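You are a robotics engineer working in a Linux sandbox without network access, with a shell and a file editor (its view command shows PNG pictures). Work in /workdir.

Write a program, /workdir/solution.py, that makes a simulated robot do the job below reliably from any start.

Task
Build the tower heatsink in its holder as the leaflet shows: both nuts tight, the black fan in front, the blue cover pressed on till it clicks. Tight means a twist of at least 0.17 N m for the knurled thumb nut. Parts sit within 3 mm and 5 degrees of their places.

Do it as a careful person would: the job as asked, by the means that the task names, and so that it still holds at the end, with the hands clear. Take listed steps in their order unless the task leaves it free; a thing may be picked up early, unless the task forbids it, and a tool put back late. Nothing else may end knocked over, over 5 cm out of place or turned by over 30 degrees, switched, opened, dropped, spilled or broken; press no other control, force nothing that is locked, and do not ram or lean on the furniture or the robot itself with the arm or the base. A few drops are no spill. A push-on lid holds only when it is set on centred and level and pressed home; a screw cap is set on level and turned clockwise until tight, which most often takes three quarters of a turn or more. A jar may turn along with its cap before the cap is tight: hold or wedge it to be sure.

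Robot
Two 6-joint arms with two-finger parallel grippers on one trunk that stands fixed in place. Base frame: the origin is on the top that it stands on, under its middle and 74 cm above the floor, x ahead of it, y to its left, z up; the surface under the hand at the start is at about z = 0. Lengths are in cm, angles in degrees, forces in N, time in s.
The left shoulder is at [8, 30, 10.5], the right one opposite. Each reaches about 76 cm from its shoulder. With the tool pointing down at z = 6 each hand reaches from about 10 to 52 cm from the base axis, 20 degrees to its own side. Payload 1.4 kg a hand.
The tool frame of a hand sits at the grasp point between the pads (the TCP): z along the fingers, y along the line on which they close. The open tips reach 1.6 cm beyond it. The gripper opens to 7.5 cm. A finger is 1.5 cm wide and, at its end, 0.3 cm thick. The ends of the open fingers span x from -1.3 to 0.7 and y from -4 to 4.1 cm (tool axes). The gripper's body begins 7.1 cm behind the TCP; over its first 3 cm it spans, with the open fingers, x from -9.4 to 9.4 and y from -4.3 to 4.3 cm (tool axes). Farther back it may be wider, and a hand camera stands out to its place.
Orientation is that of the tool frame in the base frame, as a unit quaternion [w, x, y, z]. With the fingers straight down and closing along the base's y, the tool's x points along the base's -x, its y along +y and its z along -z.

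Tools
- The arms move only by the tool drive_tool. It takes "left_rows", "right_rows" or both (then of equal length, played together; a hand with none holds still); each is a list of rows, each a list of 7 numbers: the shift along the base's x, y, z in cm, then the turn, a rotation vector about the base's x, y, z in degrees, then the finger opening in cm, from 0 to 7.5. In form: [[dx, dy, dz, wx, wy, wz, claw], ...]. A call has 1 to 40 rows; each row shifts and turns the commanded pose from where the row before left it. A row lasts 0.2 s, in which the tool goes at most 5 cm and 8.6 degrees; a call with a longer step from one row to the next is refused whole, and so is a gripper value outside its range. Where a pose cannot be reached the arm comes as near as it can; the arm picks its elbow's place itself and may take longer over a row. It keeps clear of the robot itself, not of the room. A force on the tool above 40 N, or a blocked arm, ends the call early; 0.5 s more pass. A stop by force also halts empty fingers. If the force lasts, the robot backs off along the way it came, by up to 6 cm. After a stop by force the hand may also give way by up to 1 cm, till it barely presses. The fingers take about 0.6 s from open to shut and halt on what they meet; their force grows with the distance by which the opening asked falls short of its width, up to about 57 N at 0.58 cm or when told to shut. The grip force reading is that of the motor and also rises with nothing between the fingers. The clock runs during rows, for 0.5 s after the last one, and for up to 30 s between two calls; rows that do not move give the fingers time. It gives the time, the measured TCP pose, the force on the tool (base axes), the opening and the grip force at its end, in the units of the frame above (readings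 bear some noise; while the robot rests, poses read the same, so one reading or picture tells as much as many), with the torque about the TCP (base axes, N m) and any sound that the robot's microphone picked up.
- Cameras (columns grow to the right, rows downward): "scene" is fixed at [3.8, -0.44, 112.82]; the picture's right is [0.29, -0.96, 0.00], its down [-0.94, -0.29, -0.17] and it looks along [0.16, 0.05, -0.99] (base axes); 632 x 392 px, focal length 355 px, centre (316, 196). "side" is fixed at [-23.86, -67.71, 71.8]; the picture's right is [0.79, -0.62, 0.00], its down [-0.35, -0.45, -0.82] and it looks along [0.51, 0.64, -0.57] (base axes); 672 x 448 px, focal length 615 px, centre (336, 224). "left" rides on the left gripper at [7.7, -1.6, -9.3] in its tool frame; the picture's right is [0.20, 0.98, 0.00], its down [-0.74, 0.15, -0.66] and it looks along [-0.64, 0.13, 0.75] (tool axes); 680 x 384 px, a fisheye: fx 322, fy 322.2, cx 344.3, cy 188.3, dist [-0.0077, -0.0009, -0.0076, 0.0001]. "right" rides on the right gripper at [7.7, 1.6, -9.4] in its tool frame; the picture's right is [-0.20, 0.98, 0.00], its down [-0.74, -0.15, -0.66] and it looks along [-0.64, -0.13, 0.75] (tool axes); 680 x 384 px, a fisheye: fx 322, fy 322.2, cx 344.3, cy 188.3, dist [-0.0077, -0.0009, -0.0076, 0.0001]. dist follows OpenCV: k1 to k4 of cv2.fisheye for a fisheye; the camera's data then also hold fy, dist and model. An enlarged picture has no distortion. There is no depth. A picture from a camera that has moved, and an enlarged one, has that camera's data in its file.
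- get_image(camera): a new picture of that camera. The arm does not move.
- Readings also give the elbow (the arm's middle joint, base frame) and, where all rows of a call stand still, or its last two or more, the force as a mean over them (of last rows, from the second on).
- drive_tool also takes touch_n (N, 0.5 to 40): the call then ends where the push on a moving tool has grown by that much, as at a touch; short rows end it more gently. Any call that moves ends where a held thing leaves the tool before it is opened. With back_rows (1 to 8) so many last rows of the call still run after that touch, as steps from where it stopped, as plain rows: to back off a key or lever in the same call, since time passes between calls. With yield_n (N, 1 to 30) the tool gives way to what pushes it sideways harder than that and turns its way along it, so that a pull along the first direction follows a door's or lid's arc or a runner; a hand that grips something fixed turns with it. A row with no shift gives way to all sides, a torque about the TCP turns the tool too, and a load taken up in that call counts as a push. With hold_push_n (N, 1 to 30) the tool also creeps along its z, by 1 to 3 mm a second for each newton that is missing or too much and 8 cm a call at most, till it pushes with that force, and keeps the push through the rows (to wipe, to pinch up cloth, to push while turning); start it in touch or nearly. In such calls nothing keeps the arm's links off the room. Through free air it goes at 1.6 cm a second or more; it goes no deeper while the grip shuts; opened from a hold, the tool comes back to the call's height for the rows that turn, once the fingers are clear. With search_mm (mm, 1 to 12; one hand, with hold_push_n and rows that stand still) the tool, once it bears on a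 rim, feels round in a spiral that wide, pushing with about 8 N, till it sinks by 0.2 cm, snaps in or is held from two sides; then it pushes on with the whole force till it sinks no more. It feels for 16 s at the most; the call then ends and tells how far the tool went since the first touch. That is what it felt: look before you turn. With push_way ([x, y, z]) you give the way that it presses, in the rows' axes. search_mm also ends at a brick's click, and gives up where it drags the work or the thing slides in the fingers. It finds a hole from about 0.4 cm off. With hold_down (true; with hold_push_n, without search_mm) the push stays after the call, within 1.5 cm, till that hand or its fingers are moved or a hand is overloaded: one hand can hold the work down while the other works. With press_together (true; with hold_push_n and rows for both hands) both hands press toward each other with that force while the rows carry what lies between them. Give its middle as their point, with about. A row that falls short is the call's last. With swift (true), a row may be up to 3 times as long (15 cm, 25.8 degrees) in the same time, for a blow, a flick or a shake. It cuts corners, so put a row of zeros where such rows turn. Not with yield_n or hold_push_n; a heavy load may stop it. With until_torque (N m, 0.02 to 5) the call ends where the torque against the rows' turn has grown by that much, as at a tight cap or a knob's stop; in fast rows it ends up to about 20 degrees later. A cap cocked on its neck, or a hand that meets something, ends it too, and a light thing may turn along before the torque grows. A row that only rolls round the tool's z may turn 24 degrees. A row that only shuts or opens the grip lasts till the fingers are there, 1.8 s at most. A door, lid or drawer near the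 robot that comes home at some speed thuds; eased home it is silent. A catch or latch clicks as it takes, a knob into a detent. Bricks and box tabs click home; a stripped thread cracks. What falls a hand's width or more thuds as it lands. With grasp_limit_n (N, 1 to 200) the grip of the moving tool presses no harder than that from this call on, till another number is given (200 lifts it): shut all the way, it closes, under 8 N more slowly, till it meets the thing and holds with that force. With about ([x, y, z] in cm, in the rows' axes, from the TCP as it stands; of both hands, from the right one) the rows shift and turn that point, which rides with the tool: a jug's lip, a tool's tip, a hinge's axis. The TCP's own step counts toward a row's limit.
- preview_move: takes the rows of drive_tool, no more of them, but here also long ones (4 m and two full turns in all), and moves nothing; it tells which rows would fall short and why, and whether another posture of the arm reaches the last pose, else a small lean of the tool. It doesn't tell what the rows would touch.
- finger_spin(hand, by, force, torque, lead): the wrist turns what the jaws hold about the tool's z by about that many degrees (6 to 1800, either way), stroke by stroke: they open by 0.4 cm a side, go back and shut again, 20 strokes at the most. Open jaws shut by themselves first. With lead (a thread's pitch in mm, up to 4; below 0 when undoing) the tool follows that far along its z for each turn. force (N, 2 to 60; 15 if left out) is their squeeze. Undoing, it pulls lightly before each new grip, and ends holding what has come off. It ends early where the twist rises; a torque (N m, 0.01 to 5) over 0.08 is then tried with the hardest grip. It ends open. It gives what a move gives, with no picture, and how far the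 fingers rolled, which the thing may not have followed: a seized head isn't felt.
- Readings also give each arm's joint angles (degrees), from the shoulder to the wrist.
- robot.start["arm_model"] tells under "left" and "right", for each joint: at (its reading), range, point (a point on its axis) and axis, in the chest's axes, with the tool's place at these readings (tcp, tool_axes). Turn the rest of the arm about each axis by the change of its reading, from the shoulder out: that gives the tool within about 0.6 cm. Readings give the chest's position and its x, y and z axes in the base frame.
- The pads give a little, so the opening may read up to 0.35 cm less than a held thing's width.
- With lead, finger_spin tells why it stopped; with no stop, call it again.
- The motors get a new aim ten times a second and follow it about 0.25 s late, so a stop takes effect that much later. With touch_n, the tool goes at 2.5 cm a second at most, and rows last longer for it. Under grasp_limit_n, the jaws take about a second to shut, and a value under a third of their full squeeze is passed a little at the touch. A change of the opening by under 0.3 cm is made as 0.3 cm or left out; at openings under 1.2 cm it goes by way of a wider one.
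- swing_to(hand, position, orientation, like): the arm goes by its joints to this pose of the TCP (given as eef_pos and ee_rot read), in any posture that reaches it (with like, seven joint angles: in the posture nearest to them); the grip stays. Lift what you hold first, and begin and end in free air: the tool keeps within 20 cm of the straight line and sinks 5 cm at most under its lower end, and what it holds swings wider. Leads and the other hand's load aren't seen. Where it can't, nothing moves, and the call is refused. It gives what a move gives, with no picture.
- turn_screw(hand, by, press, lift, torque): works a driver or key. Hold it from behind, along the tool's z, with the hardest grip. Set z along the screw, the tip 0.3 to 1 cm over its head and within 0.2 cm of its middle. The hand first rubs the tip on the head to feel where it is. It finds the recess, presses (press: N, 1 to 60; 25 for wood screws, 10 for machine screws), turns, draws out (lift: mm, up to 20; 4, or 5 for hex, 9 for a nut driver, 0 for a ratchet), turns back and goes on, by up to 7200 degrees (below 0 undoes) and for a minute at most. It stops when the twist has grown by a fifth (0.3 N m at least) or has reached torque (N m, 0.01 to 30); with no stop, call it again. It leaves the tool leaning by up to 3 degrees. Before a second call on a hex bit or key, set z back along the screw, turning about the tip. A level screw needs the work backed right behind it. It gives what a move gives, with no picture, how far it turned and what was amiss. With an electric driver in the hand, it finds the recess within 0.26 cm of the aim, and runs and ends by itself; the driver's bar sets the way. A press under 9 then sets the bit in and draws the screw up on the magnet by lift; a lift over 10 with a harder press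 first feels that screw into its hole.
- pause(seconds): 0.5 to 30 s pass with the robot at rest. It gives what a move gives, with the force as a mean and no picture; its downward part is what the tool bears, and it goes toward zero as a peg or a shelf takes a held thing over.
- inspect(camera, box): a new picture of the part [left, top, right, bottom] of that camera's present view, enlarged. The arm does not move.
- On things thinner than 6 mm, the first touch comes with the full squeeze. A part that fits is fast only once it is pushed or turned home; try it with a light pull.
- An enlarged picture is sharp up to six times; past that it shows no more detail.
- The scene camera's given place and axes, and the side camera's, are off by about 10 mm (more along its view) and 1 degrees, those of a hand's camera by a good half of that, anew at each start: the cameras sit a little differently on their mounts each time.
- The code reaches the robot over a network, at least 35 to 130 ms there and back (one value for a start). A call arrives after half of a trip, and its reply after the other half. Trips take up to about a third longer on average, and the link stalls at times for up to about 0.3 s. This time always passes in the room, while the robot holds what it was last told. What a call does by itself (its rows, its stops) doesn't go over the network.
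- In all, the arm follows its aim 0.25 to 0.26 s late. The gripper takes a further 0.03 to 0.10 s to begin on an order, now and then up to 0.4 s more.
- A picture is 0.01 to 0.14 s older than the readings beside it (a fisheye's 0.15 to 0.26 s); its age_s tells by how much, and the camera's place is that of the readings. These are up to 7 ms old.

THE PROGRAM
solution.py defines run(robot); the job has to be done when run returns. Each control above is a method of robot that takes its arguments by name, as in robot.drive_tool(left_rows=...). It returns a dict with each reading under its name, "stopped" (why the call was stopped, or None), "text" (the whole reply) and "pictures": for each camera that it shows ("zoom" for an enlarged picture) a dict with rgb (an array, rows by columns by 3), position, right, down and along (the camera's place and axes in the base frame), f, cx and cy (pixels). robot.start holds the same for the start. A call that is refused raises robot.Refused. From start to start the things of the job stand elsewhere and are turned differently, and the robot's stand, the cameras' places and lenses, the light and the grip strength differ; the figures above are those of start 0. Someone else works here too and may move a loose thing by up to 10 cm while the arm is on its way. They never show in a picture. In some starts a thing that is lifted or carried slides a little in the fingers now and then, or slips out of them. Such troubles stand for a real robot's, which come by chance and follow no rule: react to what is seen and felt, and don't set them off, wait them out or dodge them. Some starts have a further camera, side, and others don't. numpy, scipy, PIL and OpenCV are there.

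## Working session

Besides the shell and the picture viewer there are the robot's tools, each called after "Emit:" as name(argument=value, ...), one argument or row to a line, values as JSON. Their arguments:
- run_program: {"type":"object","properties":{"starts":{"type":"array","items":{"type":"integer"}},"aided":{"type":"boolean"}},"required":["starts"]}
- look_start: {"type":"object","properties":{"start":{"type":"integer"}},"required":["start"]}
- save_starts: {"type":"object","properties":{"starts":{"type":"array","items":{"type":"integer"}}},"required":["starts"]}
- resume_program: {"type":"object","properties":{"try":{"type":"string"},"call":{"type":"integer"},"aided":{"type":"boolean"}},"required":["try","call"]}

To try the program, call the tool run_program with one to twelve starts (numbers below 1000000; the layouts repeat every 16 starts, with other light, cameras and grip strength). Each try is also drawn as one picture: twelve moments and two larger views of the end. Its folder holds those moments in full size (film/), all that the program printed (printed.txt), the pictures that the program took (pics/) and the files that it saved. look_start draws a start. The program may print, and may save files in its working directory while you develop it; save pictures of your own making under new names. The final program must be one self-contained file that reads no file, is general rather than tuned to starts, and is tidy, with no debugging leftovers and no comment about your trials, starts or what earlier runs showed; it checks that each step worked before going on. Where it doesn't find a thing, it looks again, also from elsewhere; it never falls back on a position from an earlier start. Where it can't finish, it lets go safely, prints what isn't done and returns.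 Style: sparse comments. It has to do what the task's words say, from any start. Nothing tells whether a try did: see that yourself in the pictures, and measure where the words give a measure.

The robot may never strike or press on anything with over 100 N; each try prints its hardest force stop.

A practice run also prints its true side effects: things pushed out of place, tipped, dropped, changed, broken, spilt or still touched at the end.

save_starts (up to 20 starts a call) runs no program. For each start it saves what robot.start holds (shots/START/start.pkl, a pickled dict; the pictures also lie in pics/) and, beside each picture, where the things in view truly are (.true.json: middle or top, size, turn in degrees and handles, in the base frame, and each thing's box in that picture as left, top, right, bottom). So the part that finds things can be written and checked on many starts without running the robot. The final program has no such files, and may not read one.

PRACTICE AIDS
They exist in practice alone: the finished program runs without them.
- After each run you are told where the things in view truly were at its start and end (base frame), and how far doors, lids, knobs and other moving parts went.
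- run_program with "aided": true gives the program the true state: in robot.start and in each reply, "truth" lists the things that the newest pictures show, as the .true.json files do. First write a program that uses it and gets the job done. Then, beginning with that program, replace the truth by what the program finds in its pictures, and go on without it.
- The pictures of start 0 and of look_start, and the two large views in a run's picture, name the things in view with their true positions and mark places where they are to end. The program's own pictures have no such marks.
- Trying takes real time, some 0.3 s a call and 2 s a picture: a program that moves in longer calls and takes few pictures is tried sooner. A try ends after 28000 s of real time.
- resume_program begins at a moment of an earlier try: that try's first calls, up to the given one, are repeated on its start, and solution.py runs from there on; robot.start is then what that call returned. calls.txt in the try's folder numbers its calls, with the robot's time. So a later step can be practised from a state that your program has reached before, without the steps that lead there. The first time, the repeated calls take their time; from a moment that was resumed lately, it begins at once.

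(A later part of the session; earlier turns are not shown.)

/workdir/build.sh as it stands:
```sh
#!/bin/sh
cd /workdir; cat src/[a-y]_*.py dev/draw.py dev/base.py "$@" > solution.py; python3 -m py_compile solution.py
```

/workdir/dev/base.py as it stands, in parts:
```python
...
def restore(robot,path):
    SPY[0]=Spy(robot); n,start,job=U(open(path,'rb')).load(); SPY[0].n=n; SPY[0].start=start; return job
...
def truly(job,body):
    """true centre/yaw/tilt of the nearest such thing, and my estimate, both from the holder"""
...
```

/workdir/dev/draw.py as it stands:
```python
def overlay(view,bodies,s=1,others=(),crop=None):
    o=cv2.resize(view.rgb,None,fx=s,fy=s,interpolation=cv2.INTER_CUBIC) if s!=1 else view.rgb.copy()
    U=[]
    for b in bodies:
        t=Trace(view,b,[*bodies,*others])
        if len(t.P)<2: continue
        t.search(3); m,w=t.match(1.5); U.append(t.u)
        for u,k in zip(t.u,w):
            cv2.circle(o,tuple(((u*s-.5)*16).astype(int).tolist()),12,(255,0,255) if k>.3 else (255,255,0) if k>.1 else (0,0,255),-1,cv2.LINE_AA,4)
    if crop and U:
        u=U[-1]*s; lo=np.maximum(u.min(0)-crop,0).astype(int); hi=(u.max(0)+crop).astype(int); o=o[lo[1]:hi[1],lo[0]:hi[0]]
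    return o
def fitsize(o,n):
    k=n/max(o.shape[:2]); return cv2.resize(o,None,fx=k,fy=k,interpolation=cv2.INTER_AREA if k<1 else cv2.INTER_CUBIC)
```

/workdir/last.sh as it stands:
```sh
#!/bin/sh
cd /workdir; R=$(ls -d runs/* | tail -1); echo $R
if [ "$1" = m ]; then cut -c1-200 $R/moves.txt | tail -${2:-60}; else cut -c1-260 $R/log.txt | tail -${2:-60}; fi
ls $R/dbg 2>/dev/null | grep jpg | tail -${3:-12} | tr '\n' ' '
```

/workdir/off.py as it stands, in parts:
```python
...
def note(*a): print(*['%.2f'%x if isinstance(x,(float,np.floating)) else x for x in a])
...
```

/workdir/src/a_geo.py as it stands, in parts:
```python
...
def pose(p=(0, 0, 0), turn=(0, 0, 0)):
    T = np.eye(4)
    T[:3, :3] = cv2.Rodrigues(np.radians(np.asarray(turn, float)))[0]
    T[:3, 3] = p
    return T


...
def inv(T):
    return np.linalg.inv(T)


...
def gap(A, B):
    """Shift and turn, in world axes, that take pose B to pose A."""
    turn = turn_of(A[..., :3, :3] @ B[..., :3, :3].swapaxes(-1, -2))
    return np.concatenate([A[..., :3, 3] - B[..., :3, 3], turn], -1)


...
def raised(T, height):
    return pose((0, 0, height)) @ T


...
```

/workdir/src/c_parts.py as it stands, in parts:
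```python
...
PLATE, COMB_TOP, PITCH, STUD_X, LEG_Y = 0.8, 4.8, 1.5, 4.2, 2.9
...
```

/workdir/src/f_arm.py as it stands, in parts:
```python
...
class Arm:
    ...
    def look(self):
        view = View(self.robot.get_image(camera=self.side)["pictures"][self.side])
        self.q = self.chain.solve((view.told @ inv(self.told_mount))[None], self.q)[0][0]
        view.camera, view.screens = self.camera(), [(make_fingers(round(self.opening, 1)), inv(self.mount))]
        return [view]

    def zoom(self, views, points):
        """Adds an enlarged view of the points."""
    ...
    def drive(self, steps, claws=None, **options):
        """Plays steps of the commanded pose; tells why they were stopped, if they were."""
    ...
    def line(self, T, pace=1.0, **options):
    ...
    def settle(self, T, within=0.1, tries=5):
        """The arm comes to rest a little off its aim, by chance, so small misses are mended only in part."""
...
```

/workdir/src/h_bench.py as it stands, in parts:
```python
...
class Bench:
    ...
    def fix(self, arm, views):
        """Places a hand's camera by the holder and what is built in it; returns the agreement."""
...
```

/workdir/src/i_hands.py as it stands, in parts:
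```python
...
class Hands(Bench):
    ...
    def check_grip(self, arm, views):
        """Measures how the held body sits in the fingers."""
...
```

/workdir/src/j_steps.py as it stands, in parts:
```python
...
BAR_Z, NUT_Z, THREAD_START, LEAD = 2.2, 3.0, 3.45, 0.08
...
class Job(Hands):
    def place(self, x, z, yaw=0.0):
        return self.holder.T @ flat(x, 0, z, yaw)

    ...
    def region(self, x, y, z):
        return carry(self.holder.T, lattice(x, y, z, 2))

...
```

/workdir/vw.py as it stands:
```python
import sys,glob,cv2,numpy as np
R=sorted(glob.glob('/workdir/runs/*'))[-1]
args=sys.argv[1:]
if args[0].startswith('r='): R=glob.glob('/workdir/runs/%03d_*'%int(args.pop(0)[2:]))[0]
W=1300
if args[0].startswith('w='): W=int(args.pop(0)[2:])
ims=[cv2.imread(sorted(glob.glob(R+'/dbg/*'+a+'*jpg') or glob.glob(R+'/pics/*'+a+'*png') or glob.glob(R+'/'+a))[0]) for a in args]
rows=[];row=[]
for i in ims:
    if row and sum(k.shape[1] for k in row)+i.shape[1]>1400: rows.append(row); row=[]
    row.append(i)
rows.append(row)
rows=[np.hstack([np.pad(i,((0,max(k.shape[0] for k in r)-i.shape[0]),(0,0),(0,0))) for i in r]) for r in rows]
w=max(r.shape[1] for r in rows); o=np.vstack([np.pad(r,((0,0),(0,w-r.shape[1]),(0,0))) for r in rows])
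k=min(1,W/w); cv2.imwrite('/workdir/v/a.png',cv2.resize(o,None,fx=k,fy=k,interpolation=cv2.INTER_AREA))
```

```bash
cd /workdir && ./last.sh l 175 40 | cut -c1-220
```

```text
runs/021_start3
42 [-0.84 -0.03  0.2   0.17 -1.66  0.58 -0.1   0.08 -0.08 -0.42  0.7   0.   -0.39 -0.01 -0.47]
42 CHECKPOINT cal t=81 real=68
45 study base 1.60 0.59 [ 0.37  0.25  0.    0.   -0.   -0.56]
47 study base 1.60 0.63 [ 0.01 -0.01 -0.    0.    0.    0.09]
49 grasp miss [-0.1  -0.01 -0.13  0.01 -0.12  0.32]
50 width 5.14 5.20
52 grip base 0.49 [-0.04 -0.01 -0.06 -0.04 -0.77  0.08] [0.02 0.03 0.02 0.56 0.48 0.52]
55 grip base 0.54 [-0.01  0.01 -0.01 -0.41 -0.07 -0.17] [0.01 0.02 0.01 0.35 0.18 0.24]
55 fix right 0.20 0.67 [-0.12 -0.   -0.01 -0.02 -0.17  0.04]
55 align 0.67 [ 0.16  0.15  0.32  0.81 -0.29 -0.1 ] model [ 0.15  0.15  0.32  0.8  -0.32 -0.09] TRUE [-0.2 -0.1  7.2] yaw 90.0 tilt 2 | mine [-0.14 -0.13  7.23] -89.9 0.9
60 grip base 0.57 [ 0.01 -0.   -0.01 -0.09  0.23 -0.12] [0.01 0.03 0.02 0.6  0.33 0.54]
60 fix right 0.11 0.65 [ 0.02  0.04  0.05 -0.03 -0.12 -0.03]
60 align 0.65 [-0.06  0.1  -0.04  0.65  0.22 -0.12] model [-0.05  0.11 -0.03  0.65  0.18 -0.13] TRUE [ 0.  -0.1  3.7] yaw 90.0 tilt 1 | mine [ 0.05 -0.09  3.68] -89.9 0.7
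62 lower True [ 0.02 -0.05  0.21 -0.16 -0.06 -0.01]
67 seated base 0.51 [ 0.04  0.01  0.02  0.56 -0.15 -0.08] TRUE [0.  0.  2.4] yaw 90.0 tilt 0 | mine [ 0.04 -0.    2.37] 89.9 0.6
67 CHECKPOINT base t=117 real=102
71 study pipe 1.60 0.68 [ 0.08 -0.16  0.    0.   -0.   -0.55] 0.59 [ -1.31  -0.18  -0.     0.     0.   -15.83]
75 study pipe 1.60 0.76 [ 0.11 -0.05  0.    0.   -0.    1.6 ]
78 grasp miss [ 0.12 -0.06  0.03 -0.21 -0.23 -0.27]
79 width 6.50 6.59
81 grip pipe 0.59 [-0.06  0.07  0.04 -0.85  0.02 -0.18] [0.08 0.03 0.04 0.16 0.61 1.26]
85 grip pipe 0.68 [ 0.06 -0.03 -0.1  -0.29  0.26 -0.4 ] [0.04 0.01 0.02 0.09 0.42 0.75]
85 fix left 0.23 0.62 [-0.    0.06 -0.19  0.18 -0.25 -0.17]
85 align 0.62 [ 0.22 -0.02  0.06 -0.13 -0.31 -0.1 ] model [ 0.22 -0.02  0.05 -0.11 -0.36 -0.13] TRUE [ 1.4  0.  11.8] yaw -91.0 tilt 1 | mine [ 1.32  0.   11.81] -89.9 0.4
88 grip pipe 0.69 [ 0.   -0.   -0.   -0.08  0.11 -0.11] [0.04 0.01 0.02 0.09 0.42 0.78]
88 fix left 0.09 0.62 [-0.02  0.02 -0.02  0.03 -0.08 -0.08]
88 align 0.62 [ 0.21 -0.02  0.07 -0.13 -0.39 -0.22] model [ 0.21 -0.02  0.07 -0.12 -0.42 -0.25] TRUE [ 1.4  0.  11.8] yaw -91.0 tilt 1 | mine [ 1.34  0.01 11.8 ] -89.7 0.4
91 grip pipe 0.68 [ 0.    0.   -0.    0.03 -0.04  0.04] [0.04 0.01 0.02 0.09 0.42 0.78]
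91 fix left 0.08 0.63 [-0.01  0.01 -0.01  0.01 -0.05 -0.04]
91 align 0.63 [ 0.21 -0.03  0.07 -0.13 -0.33 -0.16] model [ 0.2  -0.02  0.07 -0.13 -0.35 -0.18] TRUE [ 1.4  0.  11.8] yaw -91.0 tilt 1 | mine [ 1.34  0.01 11.8 ] -89.8 0.4
93 lower True [ 0.21  0.04  0.02 -0.25 -0.46  0.64]
98 seated pipe 0.75 [ 0.02  0.01  0.04 -0.01  0.28  0.34] TRUE [1.5 0.  7.6] yaw -90.0 tilt 0 | mine [1.55 0.01 7.61] -89.7 0.3
101 study pipe 1.60 0.77 [ 0.07 -0.19  0.    0.   -0.    2.43] 0.71 [-0.67 -0.17  0.    0.   -0.   -9.48] 0.56 [ 1.5  -0.24  0.   -0.   -0.   -1.51]
103 study pipe 1.60 0.80 [ 0.07  0.04  0.    0.   -0.    1.62]
105 grasp miss [ 0.16 -0.06  0.16 -0.34 -0.32 -0.21]
106 width 6.50 6.59
108 grip pipe 0.63 [-0.1   0.03  0.21 -0.06 -1.13  0.21] [0.08 0.03 0.04 0.17 0.65 1.22]
116 grip pipe 0.57 [ 0.01 -0.02 -0.02 -0.21  0.29 -0.31] [0.05 0.01 0.03 0.12 0.5  0.74]
116 fix left 0.16 0.57 [ 0.12  0.1  -0.09  0.12 -0.11  0.05]
116 align 0.57 [ 0.05 -0.05  0.12 -0.05 -0.07 -0.56] model [ 0.07 -0.03  0.11 -0.02 -0.09 -0.55] TRUE [-0.1  0.1 11.7] yaw -90.0 tilt 1 | mine [-0.06  0.03 11.75] -89.4 0.1
118 lower False [ 0.15 -0.01 -0.08 -0.06 -0.82  0.69]
123 seated pipe 0.68 [-0.02  0.02  0.01 -0.03  1.1  -0.33] TRUE [0.1 0.  7.6] yaw -90.0 tilt 1 | mine [0.1  0.02 7.58] 89.7 1.1
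126 study pipe 1.60 0.90 [-0.02 -0.15  0.   -0.   -0.    3.54] 0.86 [-0.4  -0.13 -0.   -0.    0.   -4.02]
128 study pipe 1.60 0.89 [ 0.11 -0.01 -0.    0.   -0.    2.32]
130 grasp miss [-0.01  0.03 -0.26  0.32  0.75 -0.63]
131 width 6.50 6.59
133 grip pipe 0.70 [-0.1   0.05  0.15 -0.46 -0.58  0.36] [0.07 0.02 0.04 0.15 0.56 1.15]
138 grip pipe 0.60 [ 0.01  0.01  0.02  0.18 -0.08  0.19] [0.04 0.01 0.02 0.1  0.42 0.7 ]
138 fix left 0.15 0.58 [ 0.06  0.07 -0.02  0.02 -0.12 -0.  ]
138 align 0.58 [ 0.1  -0.09 -0.03  0.06  0.21  0.25] model [ 0.11 -0.08 -0.03  0.07  0.18  0.25] TRUE [-1.6  0.1 11.9] yaw -92.0 tilt 0 | mine [-1.63  0.09 11.89] 89.7 0.2
141 lower False [ 0.2  -0.04 -0.02 -0.42 -0.66  0.95]
146 seated pipe 0.61 [-0.05 -0.05 -0.   -0.15  0.48 -1.08] TRUE [-1.5  0.   7.6] yaw -90.0 tilt 0 | mine [-1.5  -0.03  7.57] 88.9 0.5
146 CHECKPOINT pipes t=252 real=237
146 relay bar left 1.00 [21.5 12. ] 0.00
149 study bar 1.60 0.79 [-0.12 -0.15 -0.    0.    0.    0.06]
151 study bar 1.60 0.84 [ 0.17 -0.03  0.   -0.   -0.   -0.12]
153 grasp miss [-0.    0.14 -0.18  0.47  0.02 -0.24]
154 width 2.69 2.80
156 grip bar 0.60 [-0.04  0.02  0.02 -0.49  0.25 -0.15] [0.07 0.04 0.06 0.91 0.84 0.54]
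158 lower True [-0.09 -0.   -0.05  0.16  0.21  0.13]
161 study bar 1.60 0.78 [-0.07 -0.04  0.    0.   -0.   -0.05]
165 study bar 1.60 0.77 [0.05 0.19 0.   0.   0.   0.66]
168 study bar 1.60 0.80 [-0.22  0.03  0.    0.    0.   -0.45]
171 grasp miss [-0.08  0.03 -0.22 -0.07 -0.31 -0.09]
172 width 2.70 2.80
174 grip bar 0.58 [ 0.02 -0.01 -0.01  0.29 -0.44 -0.06] [0.04 0.03 0.08 1.33 0.89 0.47]
177 grip bar 0.53 [-0.    0.01 -0.02 -0.22  0.29 -0.07] [0.02 0.01 0.02 0.59 0.3  0.21]
177 fix right 0.21 0.67 [-0.07 -0.05 -0.01  0.02  0.06  0.08]
177 align 0.67 [ 0.13  0.05 -0.14 -0.43 -0.13 -0.69] model [ 0.12  0.05 -0.14 -0.43 -0.12 -0.67] TRUE [-0.2 -0.1 17.4] yaw 91.0 tilt 17 | mine [-0.21 -0.06 17.36] -89.4 16.9
184 grip bar 0.52 [ 0.    0.   -0.01  0.   -0.03  0.02] [0.01 0.01 0.02 0.51 0.28 0.13]
184 fix right 0.14 0.47 [ 0.13 -0.14 -0.06  0.05 -0.12 -0.01]
184 align 0.47 [-0.09  0.14  0.09  0.04  0.42 -0.  ] model [-0.07  0.12  0.08  0.02  0.4   0.  ] TRUE [ 0.1 -0.1  5.2] yaw 90.0 tilt 1 | mine [ 0.06 -0.12  5.22] 90.0 0.4
187 grip bar 0.52 [ 0.    0.   -0.   -0.01 -0.01  0.01] [0.01 0.01 0.02 0.51 0.28 0.13]
187 fix right 0.08 0.46 [ 0.01 -0.04 -0.   -0.07 -0.03 -0.01]
187 align 0.46 [-0.04  0.1   0.1   0.12  0.32 -0.12] model [-0.03  0.07  0.1   0.08  0.31 -0.12] TRUE [ 0.  -0.1  5.2] yaw 90.0 tilt 1 | mine [ 0.02 -0.07  5.2 ] -89.9 0.3
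192 grip bar 0.52 [-0.   -0.    0.    0.02 -0.03 -0.02] [0.01 0.01 0.02 0.52 0.29 0.13]
192 fix right 0.07 0.47 [ 0.02  0.01 -0.01 -0.03 -0.07 -0.01]
192 align 0.47 [ 0.04 -0.03  0.06 -0.1   0.19 -0.06] model [ 0.06 -0.03  0.06 -0.12  0.15 -0.06] TRUE [0.  0.  5.3] yaw 90.0 tilt 0 | mine [-0.07  0.03  5.24] -89.9 0.2
194 lower True [ 0.   -0.07 -0.04  0.02 -0.03 -0.01]
199 seated bar 0.56 [-0.08  0.02 -0.01  0.03  0.02 -0.03] TRUE [-0.1  0.   3.1] yaw 90.0 tilt 0 | mine [-0.08  0.02  3.09] 90.0 0.0
199 CHECKPOINT bar t=348 real=322
199 spans [114. 168.] [118. 168.] [126. 166.]
202 study nut 1.60 0.83 [-0.12 -0.11 -0.    0.    0.   -7.1 ]
204 study nut 1.60 0.83 [-0.04  0.08 -0.    0.    0.    0.49]
206 grasp miss [ 0.    0.01 -0.06  0.01  0.08  0.11]
207 width 1.94 2.16
209 grip nut 0.64 [ 0.02 -0.02  0.06  0.08 -1.29  0.04] [0.04 0.05 0.11 1.96 1.82 2.  ]
216 grip nut 0.46 [ 0.02  0.01 -0.06  0.06 -0.21  0.03] [0.02 0.02 0.06 0.96 0.98 2.  ]
216 fix right 0.19 0.57 [-0.01  0.04  0.02  0.3   0.03  0.24]
216 align 0.57 [ 0.   -0.03 -0.04 -0.41 -0.44  0.03] model [ 0.   -0.02 -0.03 -0.37 -0.44  0.08] TRUE [-4.2  0.   5. ] yaw -38.0 tilt 1 | mine [-4.2   0.01  5.  ] 73.9 0.6
219 lower True [ 0.34 -0.07  0.47 -0.19 -0.96 -0.19]
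219 CHECKPOINT nut-4 t=380 real=350
221 stroke 50.00 118.66 [-0.02  0.    0.04] [-1.1  -1.06  0.29] 0.00 TRUE [-5.6 -6.   1.8] yaw -123.0 tilt 90
222 stroke 100.00 118.48 [ 0.   -0.01  0.02] [-0.67 -1.17  0.11] 0.00 TRUE [-5.6 -6.   1.8] yaw -123.0 tilt 90
223 stroke 150.00 118.66 [ 0.   -0.02  0.  ] [-0.33 -0.27  0.24] 0.00 TRUE [-5.6 -6.   1.8] yaw -123.0 tilt 90
224 stroke 200.00 118.67 [ 0.02 -0.02 -0.04] [-0.94 -1.85 -0.14] 0.00 TRUE [-5.6 -6.   1.8] yaw -123.0 tilt 90
225 stroke 250.00 118.64 [-0.01 -0.04  0.  ] [-0.57 -0.69  0.16] 0.00 TRUE [-5.6 -6.   1.8] yaw -123.0 tilt 90
226 stroke 300.00 118.92 [-0.02 -0.01  0.03] [-0.49 -1.41 -0.13] 0.00 TRUE [-5.6 -6.   1.8] yaw -123.0 tilt 90
227 stroke 350.00 118.80 [ 0.01  0.   -0.01] [-0.51 -1.33  0.71] 0.00 TRUE [-5.6 -6.   1.8] yaw -123.0 tilt 90
228 stroke 400.00 150.76 [-0.01  0.06  0.02] [-2.5 -0.2  1.6] 0.00 TRUE [-5.6 -6.   1.8] yaw -123.0 tilt 90
228 CHECKPOINT snug-4 t=424 real=387
230 tighten 165.00 165.21 [-0.03  0.01  0.01] 0.00 TRUE [-5.6 -6.   1.8] yaw -123.0 tilt 90
231 tighten 162.00 162.28 [-0.02 -0.01 -0.01] 0.00 TRUE [-5.6 -6.   1.8] yaw -123.0 tilt 90
232 tighten 159.00 158.96 [0.05 0.05 0.01] 0.00 TRUE [-5.6 -6.   1.8] yaw -123.0 tilt 90
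233 tighten 156.00 156.13 [0.03 0.03 0.01] 0.00 TRUE [-5.6 -6.   1.8] yaw -123.0 tilt 90
234 tighten 153.00 153.27 [ 0.02 -0.01 -0.01] 0.00 TRUE [-5.6 -6.   1.8] yaw -123.0 tilt 90
235 tighten 150.00 150.12 [0.   0.01 0.01] 0.00 TRUE [-5.6 -6.   1.8] yaw -123.0 tilt 90
236 tighten 147.00 147.42 [ 0.03  0.04 -0.01] 0.00 TRUE [-5.6 -6.   1.8] yaw -123.0 tilt 90
237 tighten 144.00 144.41 [ 0.02 -0.02  0.01] 0.00 TRUE [-5.6 -6.   1.8] yaw -123.0 tilt 90
238 tighten 141.00 141.41 [-0.01  0.02 -0.02] 0.00 TRUE [-5.6 -6.   1.8] yaw -123.0 tilt 90
239 tighten 138.00 138.27 [-0.03 -0.02  0.02] 0.00 TRUE [-5.6 -6.   1.8] yaw -123.0 tilt 90
240 tighten 135.00 135.15 [ 0.   -0.03  0.07] 0.00 TRUE [-5.6 -6.   1.8] yaw -123.0 tilt 90
241 tighten 132.00 132.20 [-0.02 -0.02  0.01] 0.00 TRUE [-5.6 -6.   1.8] yaw -123.0 tilt 90
242 tighten 129.00 129.53 [-0.01 -0.01  0.04] 0.00 TRUE [-5.6 -6.   1.8] yaw -123.0 tilt 90
243 tighten 126.00 126.37 [-0.02 -0.01  0.01] 0.00 TRUE [-5.6 -6.   1.8] yaw -123.0 tilt 90
244 tighten 123.00 123.02 [ 0.02 -0.01  0.01] 0.00 TRUE [-5.6 -6.   1.8] yaw -123.0 tilt 90
245 tighten 120.00 120.28 [-0.05 -0.01  0.03] 0.00 TRUE [-5.6 -6.   1.8] yaw -123.0 tilt 90
247 tighten 165.00 165.39 [0.05 0.04 0.01] 0.35 TRUE [-5.6 -6.   1.8] yaw -123.0 tilt 90
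248 tighten 162.00 162.41 [0.   0.06 0.01] 0.35 TRUE [-5.6 -6.   1.8] yaw -123.0 tilt 90
249 tighten 159.00 159.57 [ 0.02  0.01 -0.03] 0.00 TRUE [-5.6 -6.   1.8] yaw -123.0 tilt 90
250 tighten 156.00 156.16 [0.01 0.05 0.02] 0.00 TRUE [-5.6 -6.   1.8] yaw -123.0 tilt 90
251 tighten 153.00 153.32 [0.02 0.01 0.01] 0.00 TRUE [-5.6 -6.   1.8] yaw -123.0 tilt 90
252 tighten 150.00 150.48 [-0.01  0.    0.02] 0.00 TRUE [-5.6 -6.   1.8] yaw -123.0 tilt 90
253 tighten 147.00 147.18 [0.02 0.02 0.06] 0.00 TRUE [-5.6 -6.   1.8] yaw -123.0 tilt 90
254 tighten 144.00 144.29 [-0.02  0.03 -0.01] 0.00 TRUE [-5.6 -6.   1.8] yaw -123.0 tilt 90
255 tighten 141.00 141.26 [-0.04 -0.01  0.02] 0.00 TRUE [-5.6 -6.   1.8] yaw -123.0 tilt 90
256 tighten 138.00 138.21 [-0.03 -0.02 -0.01] 0.00 TRUE [-5.6 -6.   1.8] yaw -123.0 tilt 90
257 tighten 135.00 135.22 [ 0.02 -0.01  0.  ] 0.00 TRUE [-5.6 -6.   1.8] yaw -123.0 tilt 90
258 tighten 132.00 132.07 [-0.02  0.02  0.01] 0.00 TRUE [-5.6 -6.   1.8] yaw -123.0 tilt 90
259 tighten 129.00 129.26 [ 0.01 -0.05  0.04] 0.00 TRUE [-5.6 -6.   1.8] yaw -123.0 tilt 90
260 tighten 126.00 126.32 [-0.01  0.03 -0.01] 0.00 TRUE [-5.6 -6.   1.8] yaw -123.0 tilt 90
261 tighten 123.00 123.61 [-0.01  0.   -0.02] 0.00 TRUE [-5.6 -6.   1.8] yaw -123.0 tilt 90
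262 tighten 120.00 120.31 [-0.01 -0.01  0.03] 0.00 TRUE [-5.6 -6.   1.8] yaw -123.0 tilt 90
264 tighten 165.00 165.20 [ 0.01 -0.01  0.02] 0.35 TRUE [-5.6 -6.   1.8] yaw -123.0 tilt 90
265 tighten 162.00 162.73 [0.   0.03 0.07] 0.35 TRUE [-5.6 -6.   1.8] yaw -123.0 tilt 90
266 tighten 159.00 159.42 [-0.02  0.05  0.02] 0.34 TRUE [-5.6 -6.   1.8] yaw -123.0 tilt 90
267 tighten 156.00 156.39 [0.   0.01 0.06] 0.34 TRUE [-5.6 -6.   1.8] yaw -123.0 tilt 90
268 tighten 153.00 153.50 [0.   0.03 0.01] 0.34 TRUE [-5.6 -6.   1.8] yaw -123.0 tilt 90
269 tighten 150.00 150.37 [ 0.   -0.01  0.03] 0.34 TRUE [-5.6 -6.   1.8] yaw -123.0 tilt 90
270 tighten 147.00 147.08 [-0.02  0.   -0.01] 0.34 TRUE [-5.6 -6.   1.8] yaw -123.0 tilt 90
271 tighten 144.00 144.04 [-0.03 -0.03 -0.05] 0.34 TRUE [-5.6 -6.   1.8] yaw -123.0 tilt 90
272 tighten 141.00 141.28 [ 0.   -0.01  0.  ] 0.00 TRUE [-5.6 -6.   1.8] yaw -123.0 tilt 90
273 tighten 138.00 138.11 [-0.03 -0.03  0.  ] 0.00 TRUE [-5.6 -6.   1.8] yaw -123.0 tilt 90
274 tighten 135.00 135.50 [-0.02  0.02 -0.01] 0.00 TRUE [-5.6 -6.   1.8] yaw -123.0 tilt 90
275 tighten 132.00 132.40 [ 0.01 -0.01  0.05] 0.00 TRUE [-5.6 -6.   1.8] yaw -123.0 tilt 90
276 tighten 129.00 129.09 [0.01 0.02 0.02] 0.00 TRUE [-5.6 -6.   1.8] yaw -123.0 tilt 90
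277 tighten 126.00 126.49 [-0.02  0.    0.02] 0.00 TRUE [-5.6 -6.   1.8] yaw -123.0 tilt 90
278 tighten 123.00 123.37 [ 0.   -0.02  0.01] 0.00 TRUE [-5.6 -6.   1.8] yaw -123.0 tilt 90
279 tighten 120.00 120.51 [-0.06  0.01  0.01] 0.00 TRUE [-5.6 -6.   1.8] yaw -123.0 tilt 90
284 seated nut 0.15 [-0.06  0.01 -0.04 -0.23  0.62  0.  ] TRUE [-5.6 -6.   1.8] yaw -123.0 tilt 90 | mine [-4.25  0.01  3.59] -90.0 0.7
284 CHECKPOINT nut1 t=499 real=479
284 spans [-24.  22.] [-30.  30.] [-36.  18.]
287 study nut 1.60 0.81 [-0.07  0.05 -0.   -0.    0.   -2.18]
289 study nut 1.60
289 study nut 11 0.83 [ 5.6   0.92  0.    0.   -0.    0.03]
291 study nut 1.60
291 study nut 11 0.79 [ 2.43  0.4  -0.    0.    0.    1.97]
291 relay nut left 0.96 [24.5  3. ] 0.00
295 study nut 1.60 0.87 [ 0.13 -0.17 -0.    0.    0.    0.01]
298 study nut 1.60 0.83 [-0.01 -0.08  0.   -0.    0.    1.82]
301 grasp miss [-0.09 -0.02 -0.   -0.14  0.05 -0.37]
302 width 2.03 2.16
304 grip nut 0.14 [-0.18  0.05 -0.16  0.29  0.34 -0.11] [0.06 0.24 0.18 3.64 1.89 2.  ]
304 relay nut left 0.96 [24.5  3. ] 0.00
307 study nut 1.60
307 study nut 11
307 relay nut left 0.96 [24.5  3. ] 0.00
310 study nut 1.60
310 study nut 11
310 relay nut left 0.96 [24.5  3. ] 0.00
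313 study nut 1.60
313 study nut 11
313 relay nut left 0.96 [24.5  3. ] 0.00
316 study nut 1.60
316 study nut 11
0138_fix.jpg 0138_grip.jpg 0146_seated.jpg 0149_study.jpg 0151_study.jpg 0156_grip.jpg 0161_study.jpg 0165_study.jpg 0168_study.jpg 0174_grip.jpg 0177_align.jpg 0177_fix.jpg 0177_grip.jpg 0184_align.jpg 0184_fix.jpg 0184
```

```bash
cd /workdir && grep -E "^(21[0-9]|22[01]|28[5-9]|29[0-9]|30[0-4]) " runs/021_start3/moves.txt | cut -c1-190; python3 vw.py 0216_align 0304_grip 0289_study 0291_study 0287_study
```

```text
210 drive t370 r n8 d[ 7.24 -9.61 -0.04 -1.32 -1.32 19.22] c0.00  -> p[32.09 -9.97  7.41] F[ 0.22  0.73 -0.03] M[-0.01 -0.01 -0.01] o1.94 g52  
211 drive t372 r n3 d[-0.    0.01 -0.6  -0.    0.    0.  ] c0.00  -> p[32.16 -9.95  6.92] F[-0.41 -0.13 -0.02] M[0.   0.02 0.03] o1.94 g52  
212 drive t373 r n3 d[ 0.06  0.01 -0.04 -0.06 -0.11  0.02] c0.00  -> p[32.23 -9.94  6.8 ] F[-0.22 -0.19  0.49] M[-0.01  0.02 -0.04] o1.94 g53  
213 drive t374 r n3 d[ 0.03  0.01  0.01 -0.07 -0.11  0.06] c0.00  -> p[32.23 -9.95  6.79] F[-0.2   0.26  0.37] M[-0.01  0.01 -0.01] o1.94 g53  
214 drive t375 r n3 d[ 0.03  0.01  0.01 -0.07 -0.11  0.06] c0.00  -> p[32.28 -9.95  6.76] F[-0.15 -0.16  0.16] M[ 0.    0.03 -0.01] o1.94 g53  
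217 drive t378 r n3 d[ 0.03 -0.06 -0.08 -0.37 -0.21 -0.19] c0.00  -> p[32.29 -9.96  6.65] F[-0.22 -1.05 -0.15] M[ 0.03 -0.02 -0.01] o1.94 g53  
218 drive t379 r n3 d[ 0.02 -0.01  0.03 -0.01 -0.03 -0.02] c0.00  -> p[32.3  -9.95  6.65] F[-0.34 -0.81 -0.48] M[0.01 0.03 0.02] o1.92 g53  
219 drive t380 r n7 d[-0.    0.01 -1.3  -0.01  0.    0.  ] c0.00 {'touch_n': 5} -> p[ 32.63 -10.03   6.3 ] F[-0.3 -0.3  0. ] M[-0.01 -0.03  0.02] o1.92 g53 stopped in row 4 (right hand): the
220 drive t384 r n16 d[  0.08   0.46  -0.53   1.2    0.81 -45.16] c0.00 {'until_torque': 0.3} -> p[32.71 -9.88  6.21] F[-1.16 -1.44  2.47] M[ 0.   -0.02  0.02] o1.92 g54  
221 drive t390 r n19 d[ 0.  0.  0. -0.  0. -0.] c0.00 {'until_torque': 0.3} -> p[32.61 -9.42  5.75] F[-1.1  -1.06  0.29] M[-0.02  0.    0.04] o0.00 g38  
285 drive t502 r n2 d[0. 0. 0. 0. 0. 0.] c3.80  -> p[ 32.58 -10.14  12.68] F[-0.54 -1.25 -0.34] M[0. 0. 0.] o3.81 g0  
286 drive t506 r n10 d[ 1.77 16.12 -3.5  13.92 16.66 39.29] c3.80  -> p[34.46  5.95  9.2 ] F[-1.67 -2.52 -0.02] M[ 0.02 -0.03  0.  ] o3.81 g0  
288 drive t507 r n4 d[-1.04  0.73 -4.64  0.05 -0.01  0.02] c3.80  -> p[33.47  6.66  4.64] F[ 0.17 -0.11  0.07] M[-0.01  0.    0.03] o3.81 g0  
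290 drive t509 r n4 d[ 5.56  0.99  0.02 -0.12  0.04 -0.01] c3.80  -> p[39.08  7.69  4.53] F[-1.34 -2.33 -0.4 ] M[ 0.03  0.02 -0.03] o3.81 g0  
292 drive t519 r n36 d[ -32.95  -61.15   13.5    38.06  -33.63 -245.1 ] c3.80  -> p[  5.92 -53.48  17.98] F[-0.19 -0.57  0.24] M[-0.05 -0.01  0.03] o3.81 g0  
293 drive t520 l n2 d[0. 0. 0. 0. 0. 0.] c3.80  -> p[ 6.09 53.76 18.07] F[0.11 0.29 0.24] M[ 0.01 -0.03 -0.02] o3.79 g0  
294 drive t526 l n25 d[  33.7   -38.89   -8.     -7.05   -4.37 -173.55] c3.80  -> p[39.57 15.05 10.17] F[-1.4  -0.02 -0.53] M[-0.02 -0.01  0.  ] o3.79 g0  
296 drive t528 l n5 d[ 1.95 -5.85 -6.4   0.37 -0.21 -0.02] c3.80  -> p[41.51  9.11  3.76] F[-0.29  0.32 -0.12] M[-0.01  0.04 -0.05] o3.79 g0  
297 drive t529 l n3 d[ 0.13 -0.33 -0.04  1.06 -0.15 -0.17] c3.80  -> p[41.79  8.79  3.68] F[-1.14  0.82  0.23] M[-0.01 -0.01  0.  ] o3.79 g0  
299 drive t531 l n3 d[-0.01 -0.06  0.01  0.   -0.    0.  ] c3.80  -> p[41.86  8.65  3.74] F[-1.75  0.8  -0.7 ] M[-0.01  0.    0.  ] o3.79 g0  
300 drive t532 l n3 d[-0.12  0.01 -0.01 -0.05  0.18 -0.18] c3.80  -> p[41.71  8.66  3.66] F[ 1.31 -0.34  0.44] M[0.01 0.01 0.03] o3.79 g0  
301 drive t534 l n7 d[-0.01 -0.   -2.2   0.    0.   -0.  ] c3.80 {'touch_n': 12} -> p[41.72  8.69  1.53] F[-0.03  0.12  0.49] M[0.01 0.05 0.  ] o3.79 g0  
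302 drive t535 l n2 d[0. 0. 0. 0. 0. 0.] c0.00  -> p[41.78  8.77  1.53] F[ 0.07 -0.45  1.91] M[-0.02  0.04  0.02] o2.03 g53  
303 drive t538 l n9 d[ 0.03  0.01  5.   -0.   -0.    0.  ] c0.00  -> p[41.78  8.67  6.12] F[ 0.32 -0.09 -0.95] M[-0.02  0.    0.02] o0.00 g41 stopped in row 9 (left hand): the held thing lef
```

View /workdir/v/a.png

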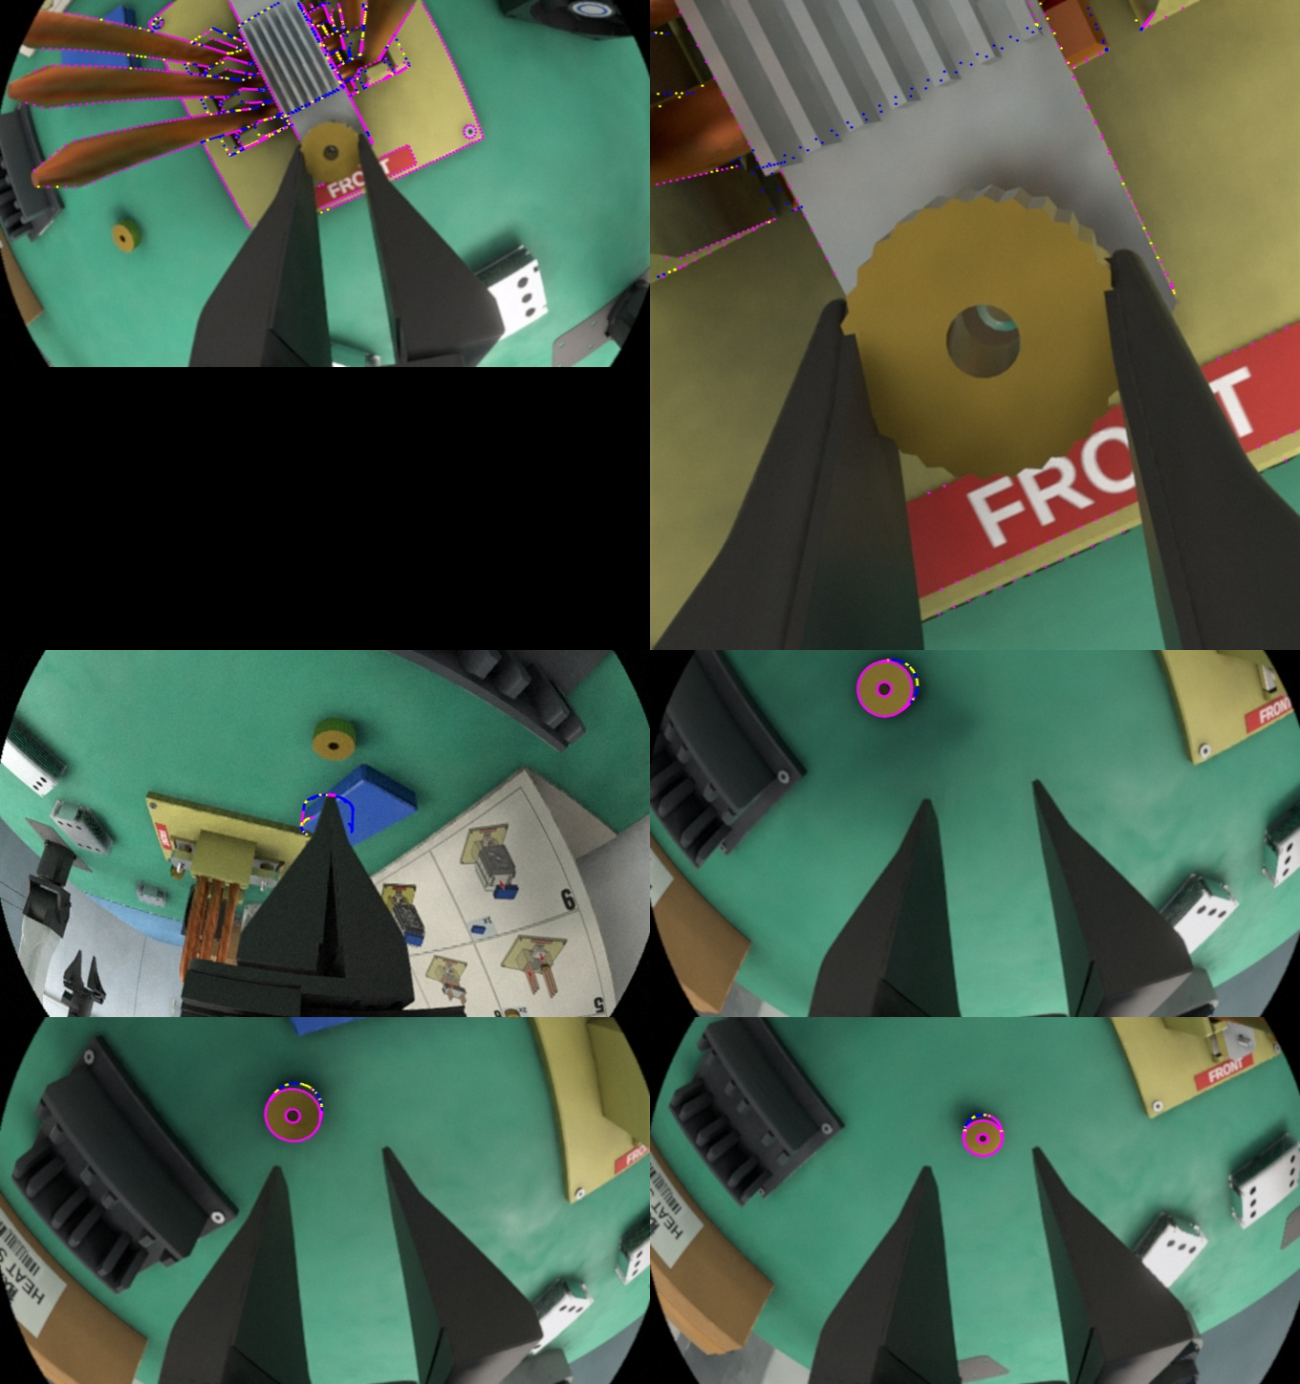

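```bash
cd /workdir && sed -n '/^219 /p;/^303 /p' runs/021_start3/moves.txt | cut -c150-600; sed -n '219,220p' runs/021_start3/calls.txt | cut -c1-200; cat > dev/t2.py <<'E'
def run(robot):
    j=restore(robot,'/workdir/runs/021_start3/ck_nut-4.pkl'); arm=j.right; x=-STUD_X
    T=j.place(x,THREAD_START,164)
    def show(l):
        v=arm.look(); arm.zoom(v,j.region((x - 1.5, x + 1.5), (-1.5, 1.5), (3, 5.5))); j.check_grip(arm,v); j.fix(arm,v)
        note(l,gap(arm.T@arm.grip,T),truly(j,arm.held))
    show('start')
    for k in range(4):
        arm.line(raised(T,0.9)@inv(arm.grip)); arm.settle(pose([(0,0,0),(0.2,0,0),(0,0.2,0),(-.2,0,0)][k])@raised(T,0.9)@inv(arm.grip),0.07); show('above')
        down=(arm.read@inv(arm.T))[:3,:3]@-Z
        t=SPY[0].t
        st=arm.drive(np.zeros((5,6)),hold_push_n=8,search_mm=4,push_way=down.tolist()); arm.aim=arm.q
        note(SPY[0].t-t,arm.reply['text'][:700].replace('\n',' | '))
        show('searched')
        arm.drive(np.zeros((2,6))); note('rest',gap(arm.T@arm.grip,T),arm.force)
E
./build.sh dev/t2.py
```

```text
92 g53 stopped in row 4 (right hand): the force on the tool changed by as much as was asked; the commanded pose now lies on the row's line, as far along as the tool got 
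 in row 9 (left hand): the held thing left the tool; the commanded pose is now the measured one 
219 380.5 s drive_tool
220 384.3 s drive_tool
```

Emit:
resume_program(
  try="021_start3",
  call=219,
  aided=true,
)

```text
start 3: the program ran to its end; ended at 499 s after 51 calls; force stops 0; side effects: tw nut0 is still touched; picture: runs/022_start3/film.png
truly, at the start (base frame, cm): copper base block middle [28.2, 19.4, 1.6], turned 58.0 degrees; looped heat pipe middle [40.6, 18.5, 7.0], turned -90.0 degrees; looped heat pipe middle [44.4, 18.5, 7.0], turned -90.0 degrees; looped heat pipe middle [48.4, 18.5, 7.0], turned -90.0 degrees; clamp bar middle [60.1, 26.3, 0.9], turned -110.0 degrees; fin pack middle [18.6, -14.3, 1.0], turned 95.0 degrees; fin pack middle [23.1, -40.1, 1.0], turned -98.0 degrees; fin pack middle [16.2, -1.3, 1.0], turned -49.0 degrees; fin pack middle [36.5, -43.7, 1.0], turned -40.0 degrees; slide-on fan middle [35.1, -26.2, 4.2], turned -116.0 degrees; slide-on fan middle [44.8, -31.8, 4.2], turned -128.0 degrees; knurled thumb nut middle [25.6, -1.1, 0.7], turned -63.0 degrees; knurled thumb nut middle [33.5, 6.2, 0.7], turned -114.0 degrees; top cover middle [45.5, 1.7, 0.7], turned -105.0 degrees; carton middle [48.0, 43.5, 4.5], turned 0.0 degrees; tower heatsink leaflet middle [62.2, -10.5, 13.3], turned -91.0 degrees
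truly, at the end (base frame, cm): copper base block middle [37.0, -10.5, 2.4], turned 89.0 degrees; looped heat pipe middle [38.6, -10.4, 7.6], turned -90.0 degrees; looped heat pipe middle [37.1, -10.4, 7.6], turned -90.0 degrees; looped heat pipe middle [35.6, -10.4, 7.6], turned -90.0 degrees; clamp bar middle [37.0, -10.5, 3.1], turned 89.0 degrees; fin pack middle [18.6, -14.3, 1.0], turned 95.0 degrees; fin pack middle [23.1, -40.1, 1.0], turned -98.0 degrees; fin pack middle [16.2, -1.3, 1.0], turned -49.0 degrees; fin pack middle [36.5, -43.7, 1.0], turned -40.0 degrees; slide-on fan middle [35.1, -26.2, 4.2], turned -116.0 degrees; slide-on fan middle [44.8, -31.8, 4.2], turned -128.0 degrees; knurled thumb nut middle [32.8, -10.4, 4.2], turned -42.0 degrees; knurled thumb nut middle [33.5, 6.2, 0.7], turned -114.0 degrees; top cover middle [45.5, 1.7, 0.7], turned -105.0 degrees; tower heatsink leaflet middle [62.2, -10.5, 13.3], turned -91.0 degrees
```

```bash
cd /workdir && R=$(ls -d runs/* | tail -1); grep -v -E "^[0-9]+ (grip|fix)" $R/log.txt | cut -c1-420
```

```text
221 start [ 0.48 -0.11  0.54 -0.32 -3.04 -0.18] TRUE [-3.8 -0.1  4.6] yaw -38.0 tilt 2 | mine [-3.75 -0.1   4.62] 73.8 3.1
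229 above [ 0.08  0.11  0.89 -0.21 -0.16  0.09] TRUE [-4.1  0.1  5. ] yaw -38.0 tilt 1 | mine [-4.12  0.11  4.96] 74.1 0.3
230 19.00 t: 408.1 | left_eef_pos: [6.1, 53.73, 18.07] | left_ee_rot: [-0.09, 0.705, -0.697, -0.092] | left_wrist_force: [0.1, -0.2, 0.1] | left_mean force: [-0.05, -0.25, -0.22] | left_ft_torque: [0.0, 0.02, 0.02] | left_opening: 4.59 | left_finger_force: 0.0 | left_joint angles: [-89.7, -10.1, 0.0, 100.3, 75.1, 90.3, 0.9] | left_elbow: [5.98, 27.38, 36.51] | right_eef_pos: [31.91, -9.62, 5.51] | right_ee_rot: [0.05
232 searched [-0.03  0.07 -0.09 -0.56 -2.44 -1.64] TRUE [-4.2  0.1  4.2] yaw -40.0 tilt 1 | mine [-4.25  0.08  3.99] 72.4 2.5
233 rest [-0.09  0.09 -0.1  -0.39 -2.35 -1.74] [-1.21 -2.82  9.77]
242 above [0.06 0.06 0.83 0.77 2.45 0.08] TRUE [-4.1  0.1  4.9] yaw -38.0 tilt 2 | mine [-4.11  0.05  4.9 ] 74.1 2.6
243 18.80 t: 438.3 | left_eef_pos: [6.1, 53.73, 18.07] | left_ee_rot: [-0.089, 0.705, -0.698, -0.091] | left_wrist_force: [-0.2, -0.2, 0.2] | left_mean force: [-0.01, -0.1, -0.07] | left_ft_torque: [0.03, -0.03, 0.02] | left_opening: 4.59 | left_finger_force: 0.0 | left_joint angles: [-89.7, -10.1, 0.0, 100.3, 75.1, 90.3, 0.9] | left_elbow: [5.98, 27.38, 36.51] | right_eef_pos: [32.77, -9.54, 5.63] | right_ee_rot: [0
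245 searched [ 0.83  0.31  0.13  2.78 -5.56  0.19] TRUE [-3.1  0.3  4.3] yaw -39.0 tilt 6 | mine [-3.43  0.29  4.2 ] 74.2 6.2
246 rest [ 0.74  0.36  0.13  2.91 -5.45  0.23] [6.09 2.91 4.82]
255 above [-0.03  0.25  0.66  0.31  1.1   0.32] TRUE [-4.2  0.2  4.7] yaw -38.0 tilt 2 | mine [-4.23  0.24  4.73] 74.3 1.1
256 18.90 t: 468.6 | left_eef_pos: [6.1, 53.72, 18.06] | left_ee_rot: [-0.089, 0.705, -0.698, -0.091] | left_wrist_force: [0.0, 0.1, -0.5] | left_mean force: [0.03, -0.05, -0.05] | left_ft_torque: [0.02, -0.01, 0.01] | left_opening: 4.59 | left_finger_force: 0.0 | left_joint angles: [-89.7, -10.1, 0.0, 100.3, 75.1, 90.3, 0.9] | left_elbow: [5.98, 27.38, 36.51] | right_eef_pos: [32.28, -9.47, 5.57] | right_ee_rot: [0.
258 searched [ 0.38  0.38  0.11  0.82 -7.4   0.15] TRUE [-3.5  0.3  4.4] yaw -39.0 tilt 7 | mine [-3.91  0.38  4.18] 74.1 7.4
259 rest [ 0.28  0.43  0.09  0.99 -7.37  0.18] [6.16 1.64 6.97]
266 above [-0.14 -0.04  0.82  0.05  0.3  -0.11] TRUE [-4.3 -0.1  4.9] yaw -38.0 tilt 1 | mine [-4.34 -0.04  4.9 ] 73.9 0.3
267 18.90 t: 496.9 | left_eef_pos: [6.1, 53.72, 18.06] | left_ee_rot: [-0.089, 0.705, -0.698, -0.091] | left_wrist_force: [-0.1, 0.5, 0.0] | left_mean force: [0.02, -0.04, -0.01] | left_ft_torque: [0.01, 0.02, 0.01] | left_opening: 4.59 | left_finger_force: 0.0 | left_joint angles: [-89.7, -10.1, 0.0, 100.3, 75.1, 90.3, 0.9] | left_elbow: [5.98, 27.38, 36.51] | right_eef_pos: [31.66, -9.33, 5.3] | right_ee_rot: [0.06
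269 searched [-0.17  0.38 -0.2  -1.79 -5.85 -2.54] TRUE [-4.2  0.1  4.2] yaw -42.0 tilt 1 | mine [-4.44  0.4   3.87] 71.5 6.1
270 rest [-0.27  0.39 -0.21 -1.6  -5.72 -2.51] [ 1.35 -4.53  9.59]
```

```bash
cd /workdir && grep -E "^(8[2-9]|9[0-5]|10[9]|11[0-9]|13[4-9]|14[01]) " runs/021_start3/moves.txt | cut -c1-150; grep -E "^(230|243) " runs/022_start3/moves.txt | cut -c180-700
```

```text
82 drive t149 l n16 d[ -1.65 -28.12   0.42   1.43  -1.47  -0.51] c0.00  -> p[38.88 -9.15 11.7 ] F[-1.23  2.43 -1.4 ] M[0.01 0.   0.  ] o6.50 g53  
83 drive t150 l n3 d[ 0.03  0.09 -0.11  0.12 -0.12  0.21] c0.00  -> p[38.94 -8.95 11.49] F[ 0.74 -1.25  0.14] M[ 0.    0.04 -0.02] o6.50 g53  
86 drive t152 l n3 d[ 0.07  0.    0.08 -0.14 -0.04 -0.35] c0.00  -> p[38.97 -8.93 11.49] F[-0.89  1.07 -0.97] M[ 0.03  0.   -0.01] o6.50 g53  
89 drive t154 l n3 d[ 0.    0.    0.   -0.01 -0.05 -0.09] c0.00  -> p[38.97 -8.93 11.49] F[-0.48  0.4  -0.34] M[ 0.03  0.03 -0.02] o6.50 g53  
92 drive t157 l n3 d[ 0.01  0.    0.   -0.01  0.06  0.08] c0.00  -> p[38.99 -8.92 11.49] F[-0.4   0.62 -0.66] M[ 0.01  0.02 -0.01] o6.50 g53  
93 drive t161 l n18 d[-0.03 -0.02 -4.7   0.   -0.   -0.  ] c0.00 {'touch_n': 8} -> p[39.16 -8.93  7.29] F[-2.35 -1.65  7.75] M[-0.04 -0.05  0.04] o6.5
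94 drive t162 l n2 d[0. 0. 0. 0. 0. 0.] c7.50  -> p[39.14 -8.96  7.3 ] F[-0.42  0.4  -0.13] M[ 0.02 -0.01 -0.01] o7.50 g0  
95 drive t164 l n6 d[-2.95 -0.    0.03  0.13 -0.17 -0.  ] c7.50  -> p[36.22 -9.19  7.22] F[ 0.99 -2.71  0.3 ] M[-0.01  0.02 -0.03] o7.50 g0  
109 drive t191 l n17 d[ -7.2  -28.07   0.43   1.81  -0.55  -0.32] c0.00  -> p[37.29 -8.8  11.52] F[-0.94  2.31 -1.09] M[ 0.04  0.07 -0.01] o6.50 g53  
110 drive t192 l n3 d[-0.01 -0.06  0.02 -0.16 -0.27  0.21] c0.00  -> p[37.31 -8.85 11.48] F[-1.03  2.35 -0.72] M[ 0.03  0.01 -0.05] o6.50 g52  
111 drive t193 l n3 d[-0.02 -0.04  0.03 -0.08 -0.27  0.14] c0.00  -> p[37.27 -8.96 11.38] F[ 1.25 -1.49 -0.01] M[ 0.02  0.01 -0.02] o6.50 g54  
112 drive t194 l n3 d[-0.    0.01  0.07  0.01 -0.12  0.03] c0.00  -> p[37.27 -8.96 11.37] F[ 0.73 -1.01 -0.04] M[0.01 0.03 0.01] o6.50 g52  
113 drive t196 l n3 d[-0.    0.01  0.07  0.01 -0.12  0.03] c0.00  -> p[37.3  -9.07 11.66] F[-1.34  2.77 -1.26] M[-0.04  0.01  0.  ] o6.50 g53  
114 drive t197 l n3 d[-0.01  0.05 -0.04  0.06  0.13 -0.09] c0.00  -> p[37.19 -9.   11.47] F[ 1.36 -2.25  0.16] M[ 0.02  0.04 -0.02] o6.50 g53  
117 drive t200 l n3 d[-0.11 -0.08  0.03 -0.05 -0.18 -0.42] c0.00  -> p[37.1  -9.1  11.54] F[ 0.42 -0.16 -0.37] M[-0.03 -0.01 -0.03] o6.50 g52  
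118 drive t204 l n18 d[-0.03 -0.02 -4.7   0.   -0.   -0.  ] c0.00 {'touch_n': 8} -> p[37.2  -9.06  7.2 ] F[-0.53  1.73 -0.15] M[0.04 0.03 0.02] o6.50 
119 drive t205 l n2 d[0. 0. 0. 0. 0. 0.] c7.50  -> p[37.21 -9.04  7.18] F[-0.6   1.66  0.01] M[ 0.01 -0.01 -0.02] o7.50 g0  
134 drive t237 l n19 d[-12.53 -27.91   0.81   1.    -1.96  -1.17] c0.00  -> p[35.79 -8.85 12.07] F[-1.32  3.1  -1.47] M[-0.02 -0.04 -0.01] o6.50 g53  
135 drive t238 l n3 d[ 0.04 -0.03 -0.05  0.01  0.02  0.  ] c0.00  -> p[35.79 -8.86 12.07] F[-0.47  2.2  -1.05] M[-0.01  0.01 -0.04] o6.50 g53  
136 drive t240 l n3 d[ 0.04 -0.03 -0.05  0.01  0.02  0.  ] c0.00  -> p[35.84 -8.89 11.95] F[-0.64  1.75 -0.59] M[ 0.01  0.   -0.02] o6.50 g53  
139 drive t242 l n3 d[-0.05 -0.06  0.02 -0.01  0.17  0.27] c0.00  -> p[35.86 -9.08 12.02] F[-1.01  2.54 -1.39] M[0.03 0.05 0.  ] o6.50 g53  
140 drive t243 l n3 d[-0.01  0.04 -0.03 -0.02 -0.01  0.05] c0.00  -> p[35.85 -9.08 11.99] F[0.28 0.39 0.02] M[-0.01 -0.02  0.02] o6.50 g53  
141 drive t248 l n18 d[-0.03 -0.02 -4.7   0.   -0.   -0.  ] c0.00 {'touch_n': 8} -> p[35.93 -9.01  7.62] F[-0.19 -0.74  2.94] M[0.05 0.1  0.16] o6.50 
5.51] F[-0.44 -0.39  7.66] M[ 0.1  -0.27 -0.01] o1.92 g53  
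.63] F[-0.84  0.54  7.7 ] M[ 0.07 -0.06  0.04] o1.92 g53  
```

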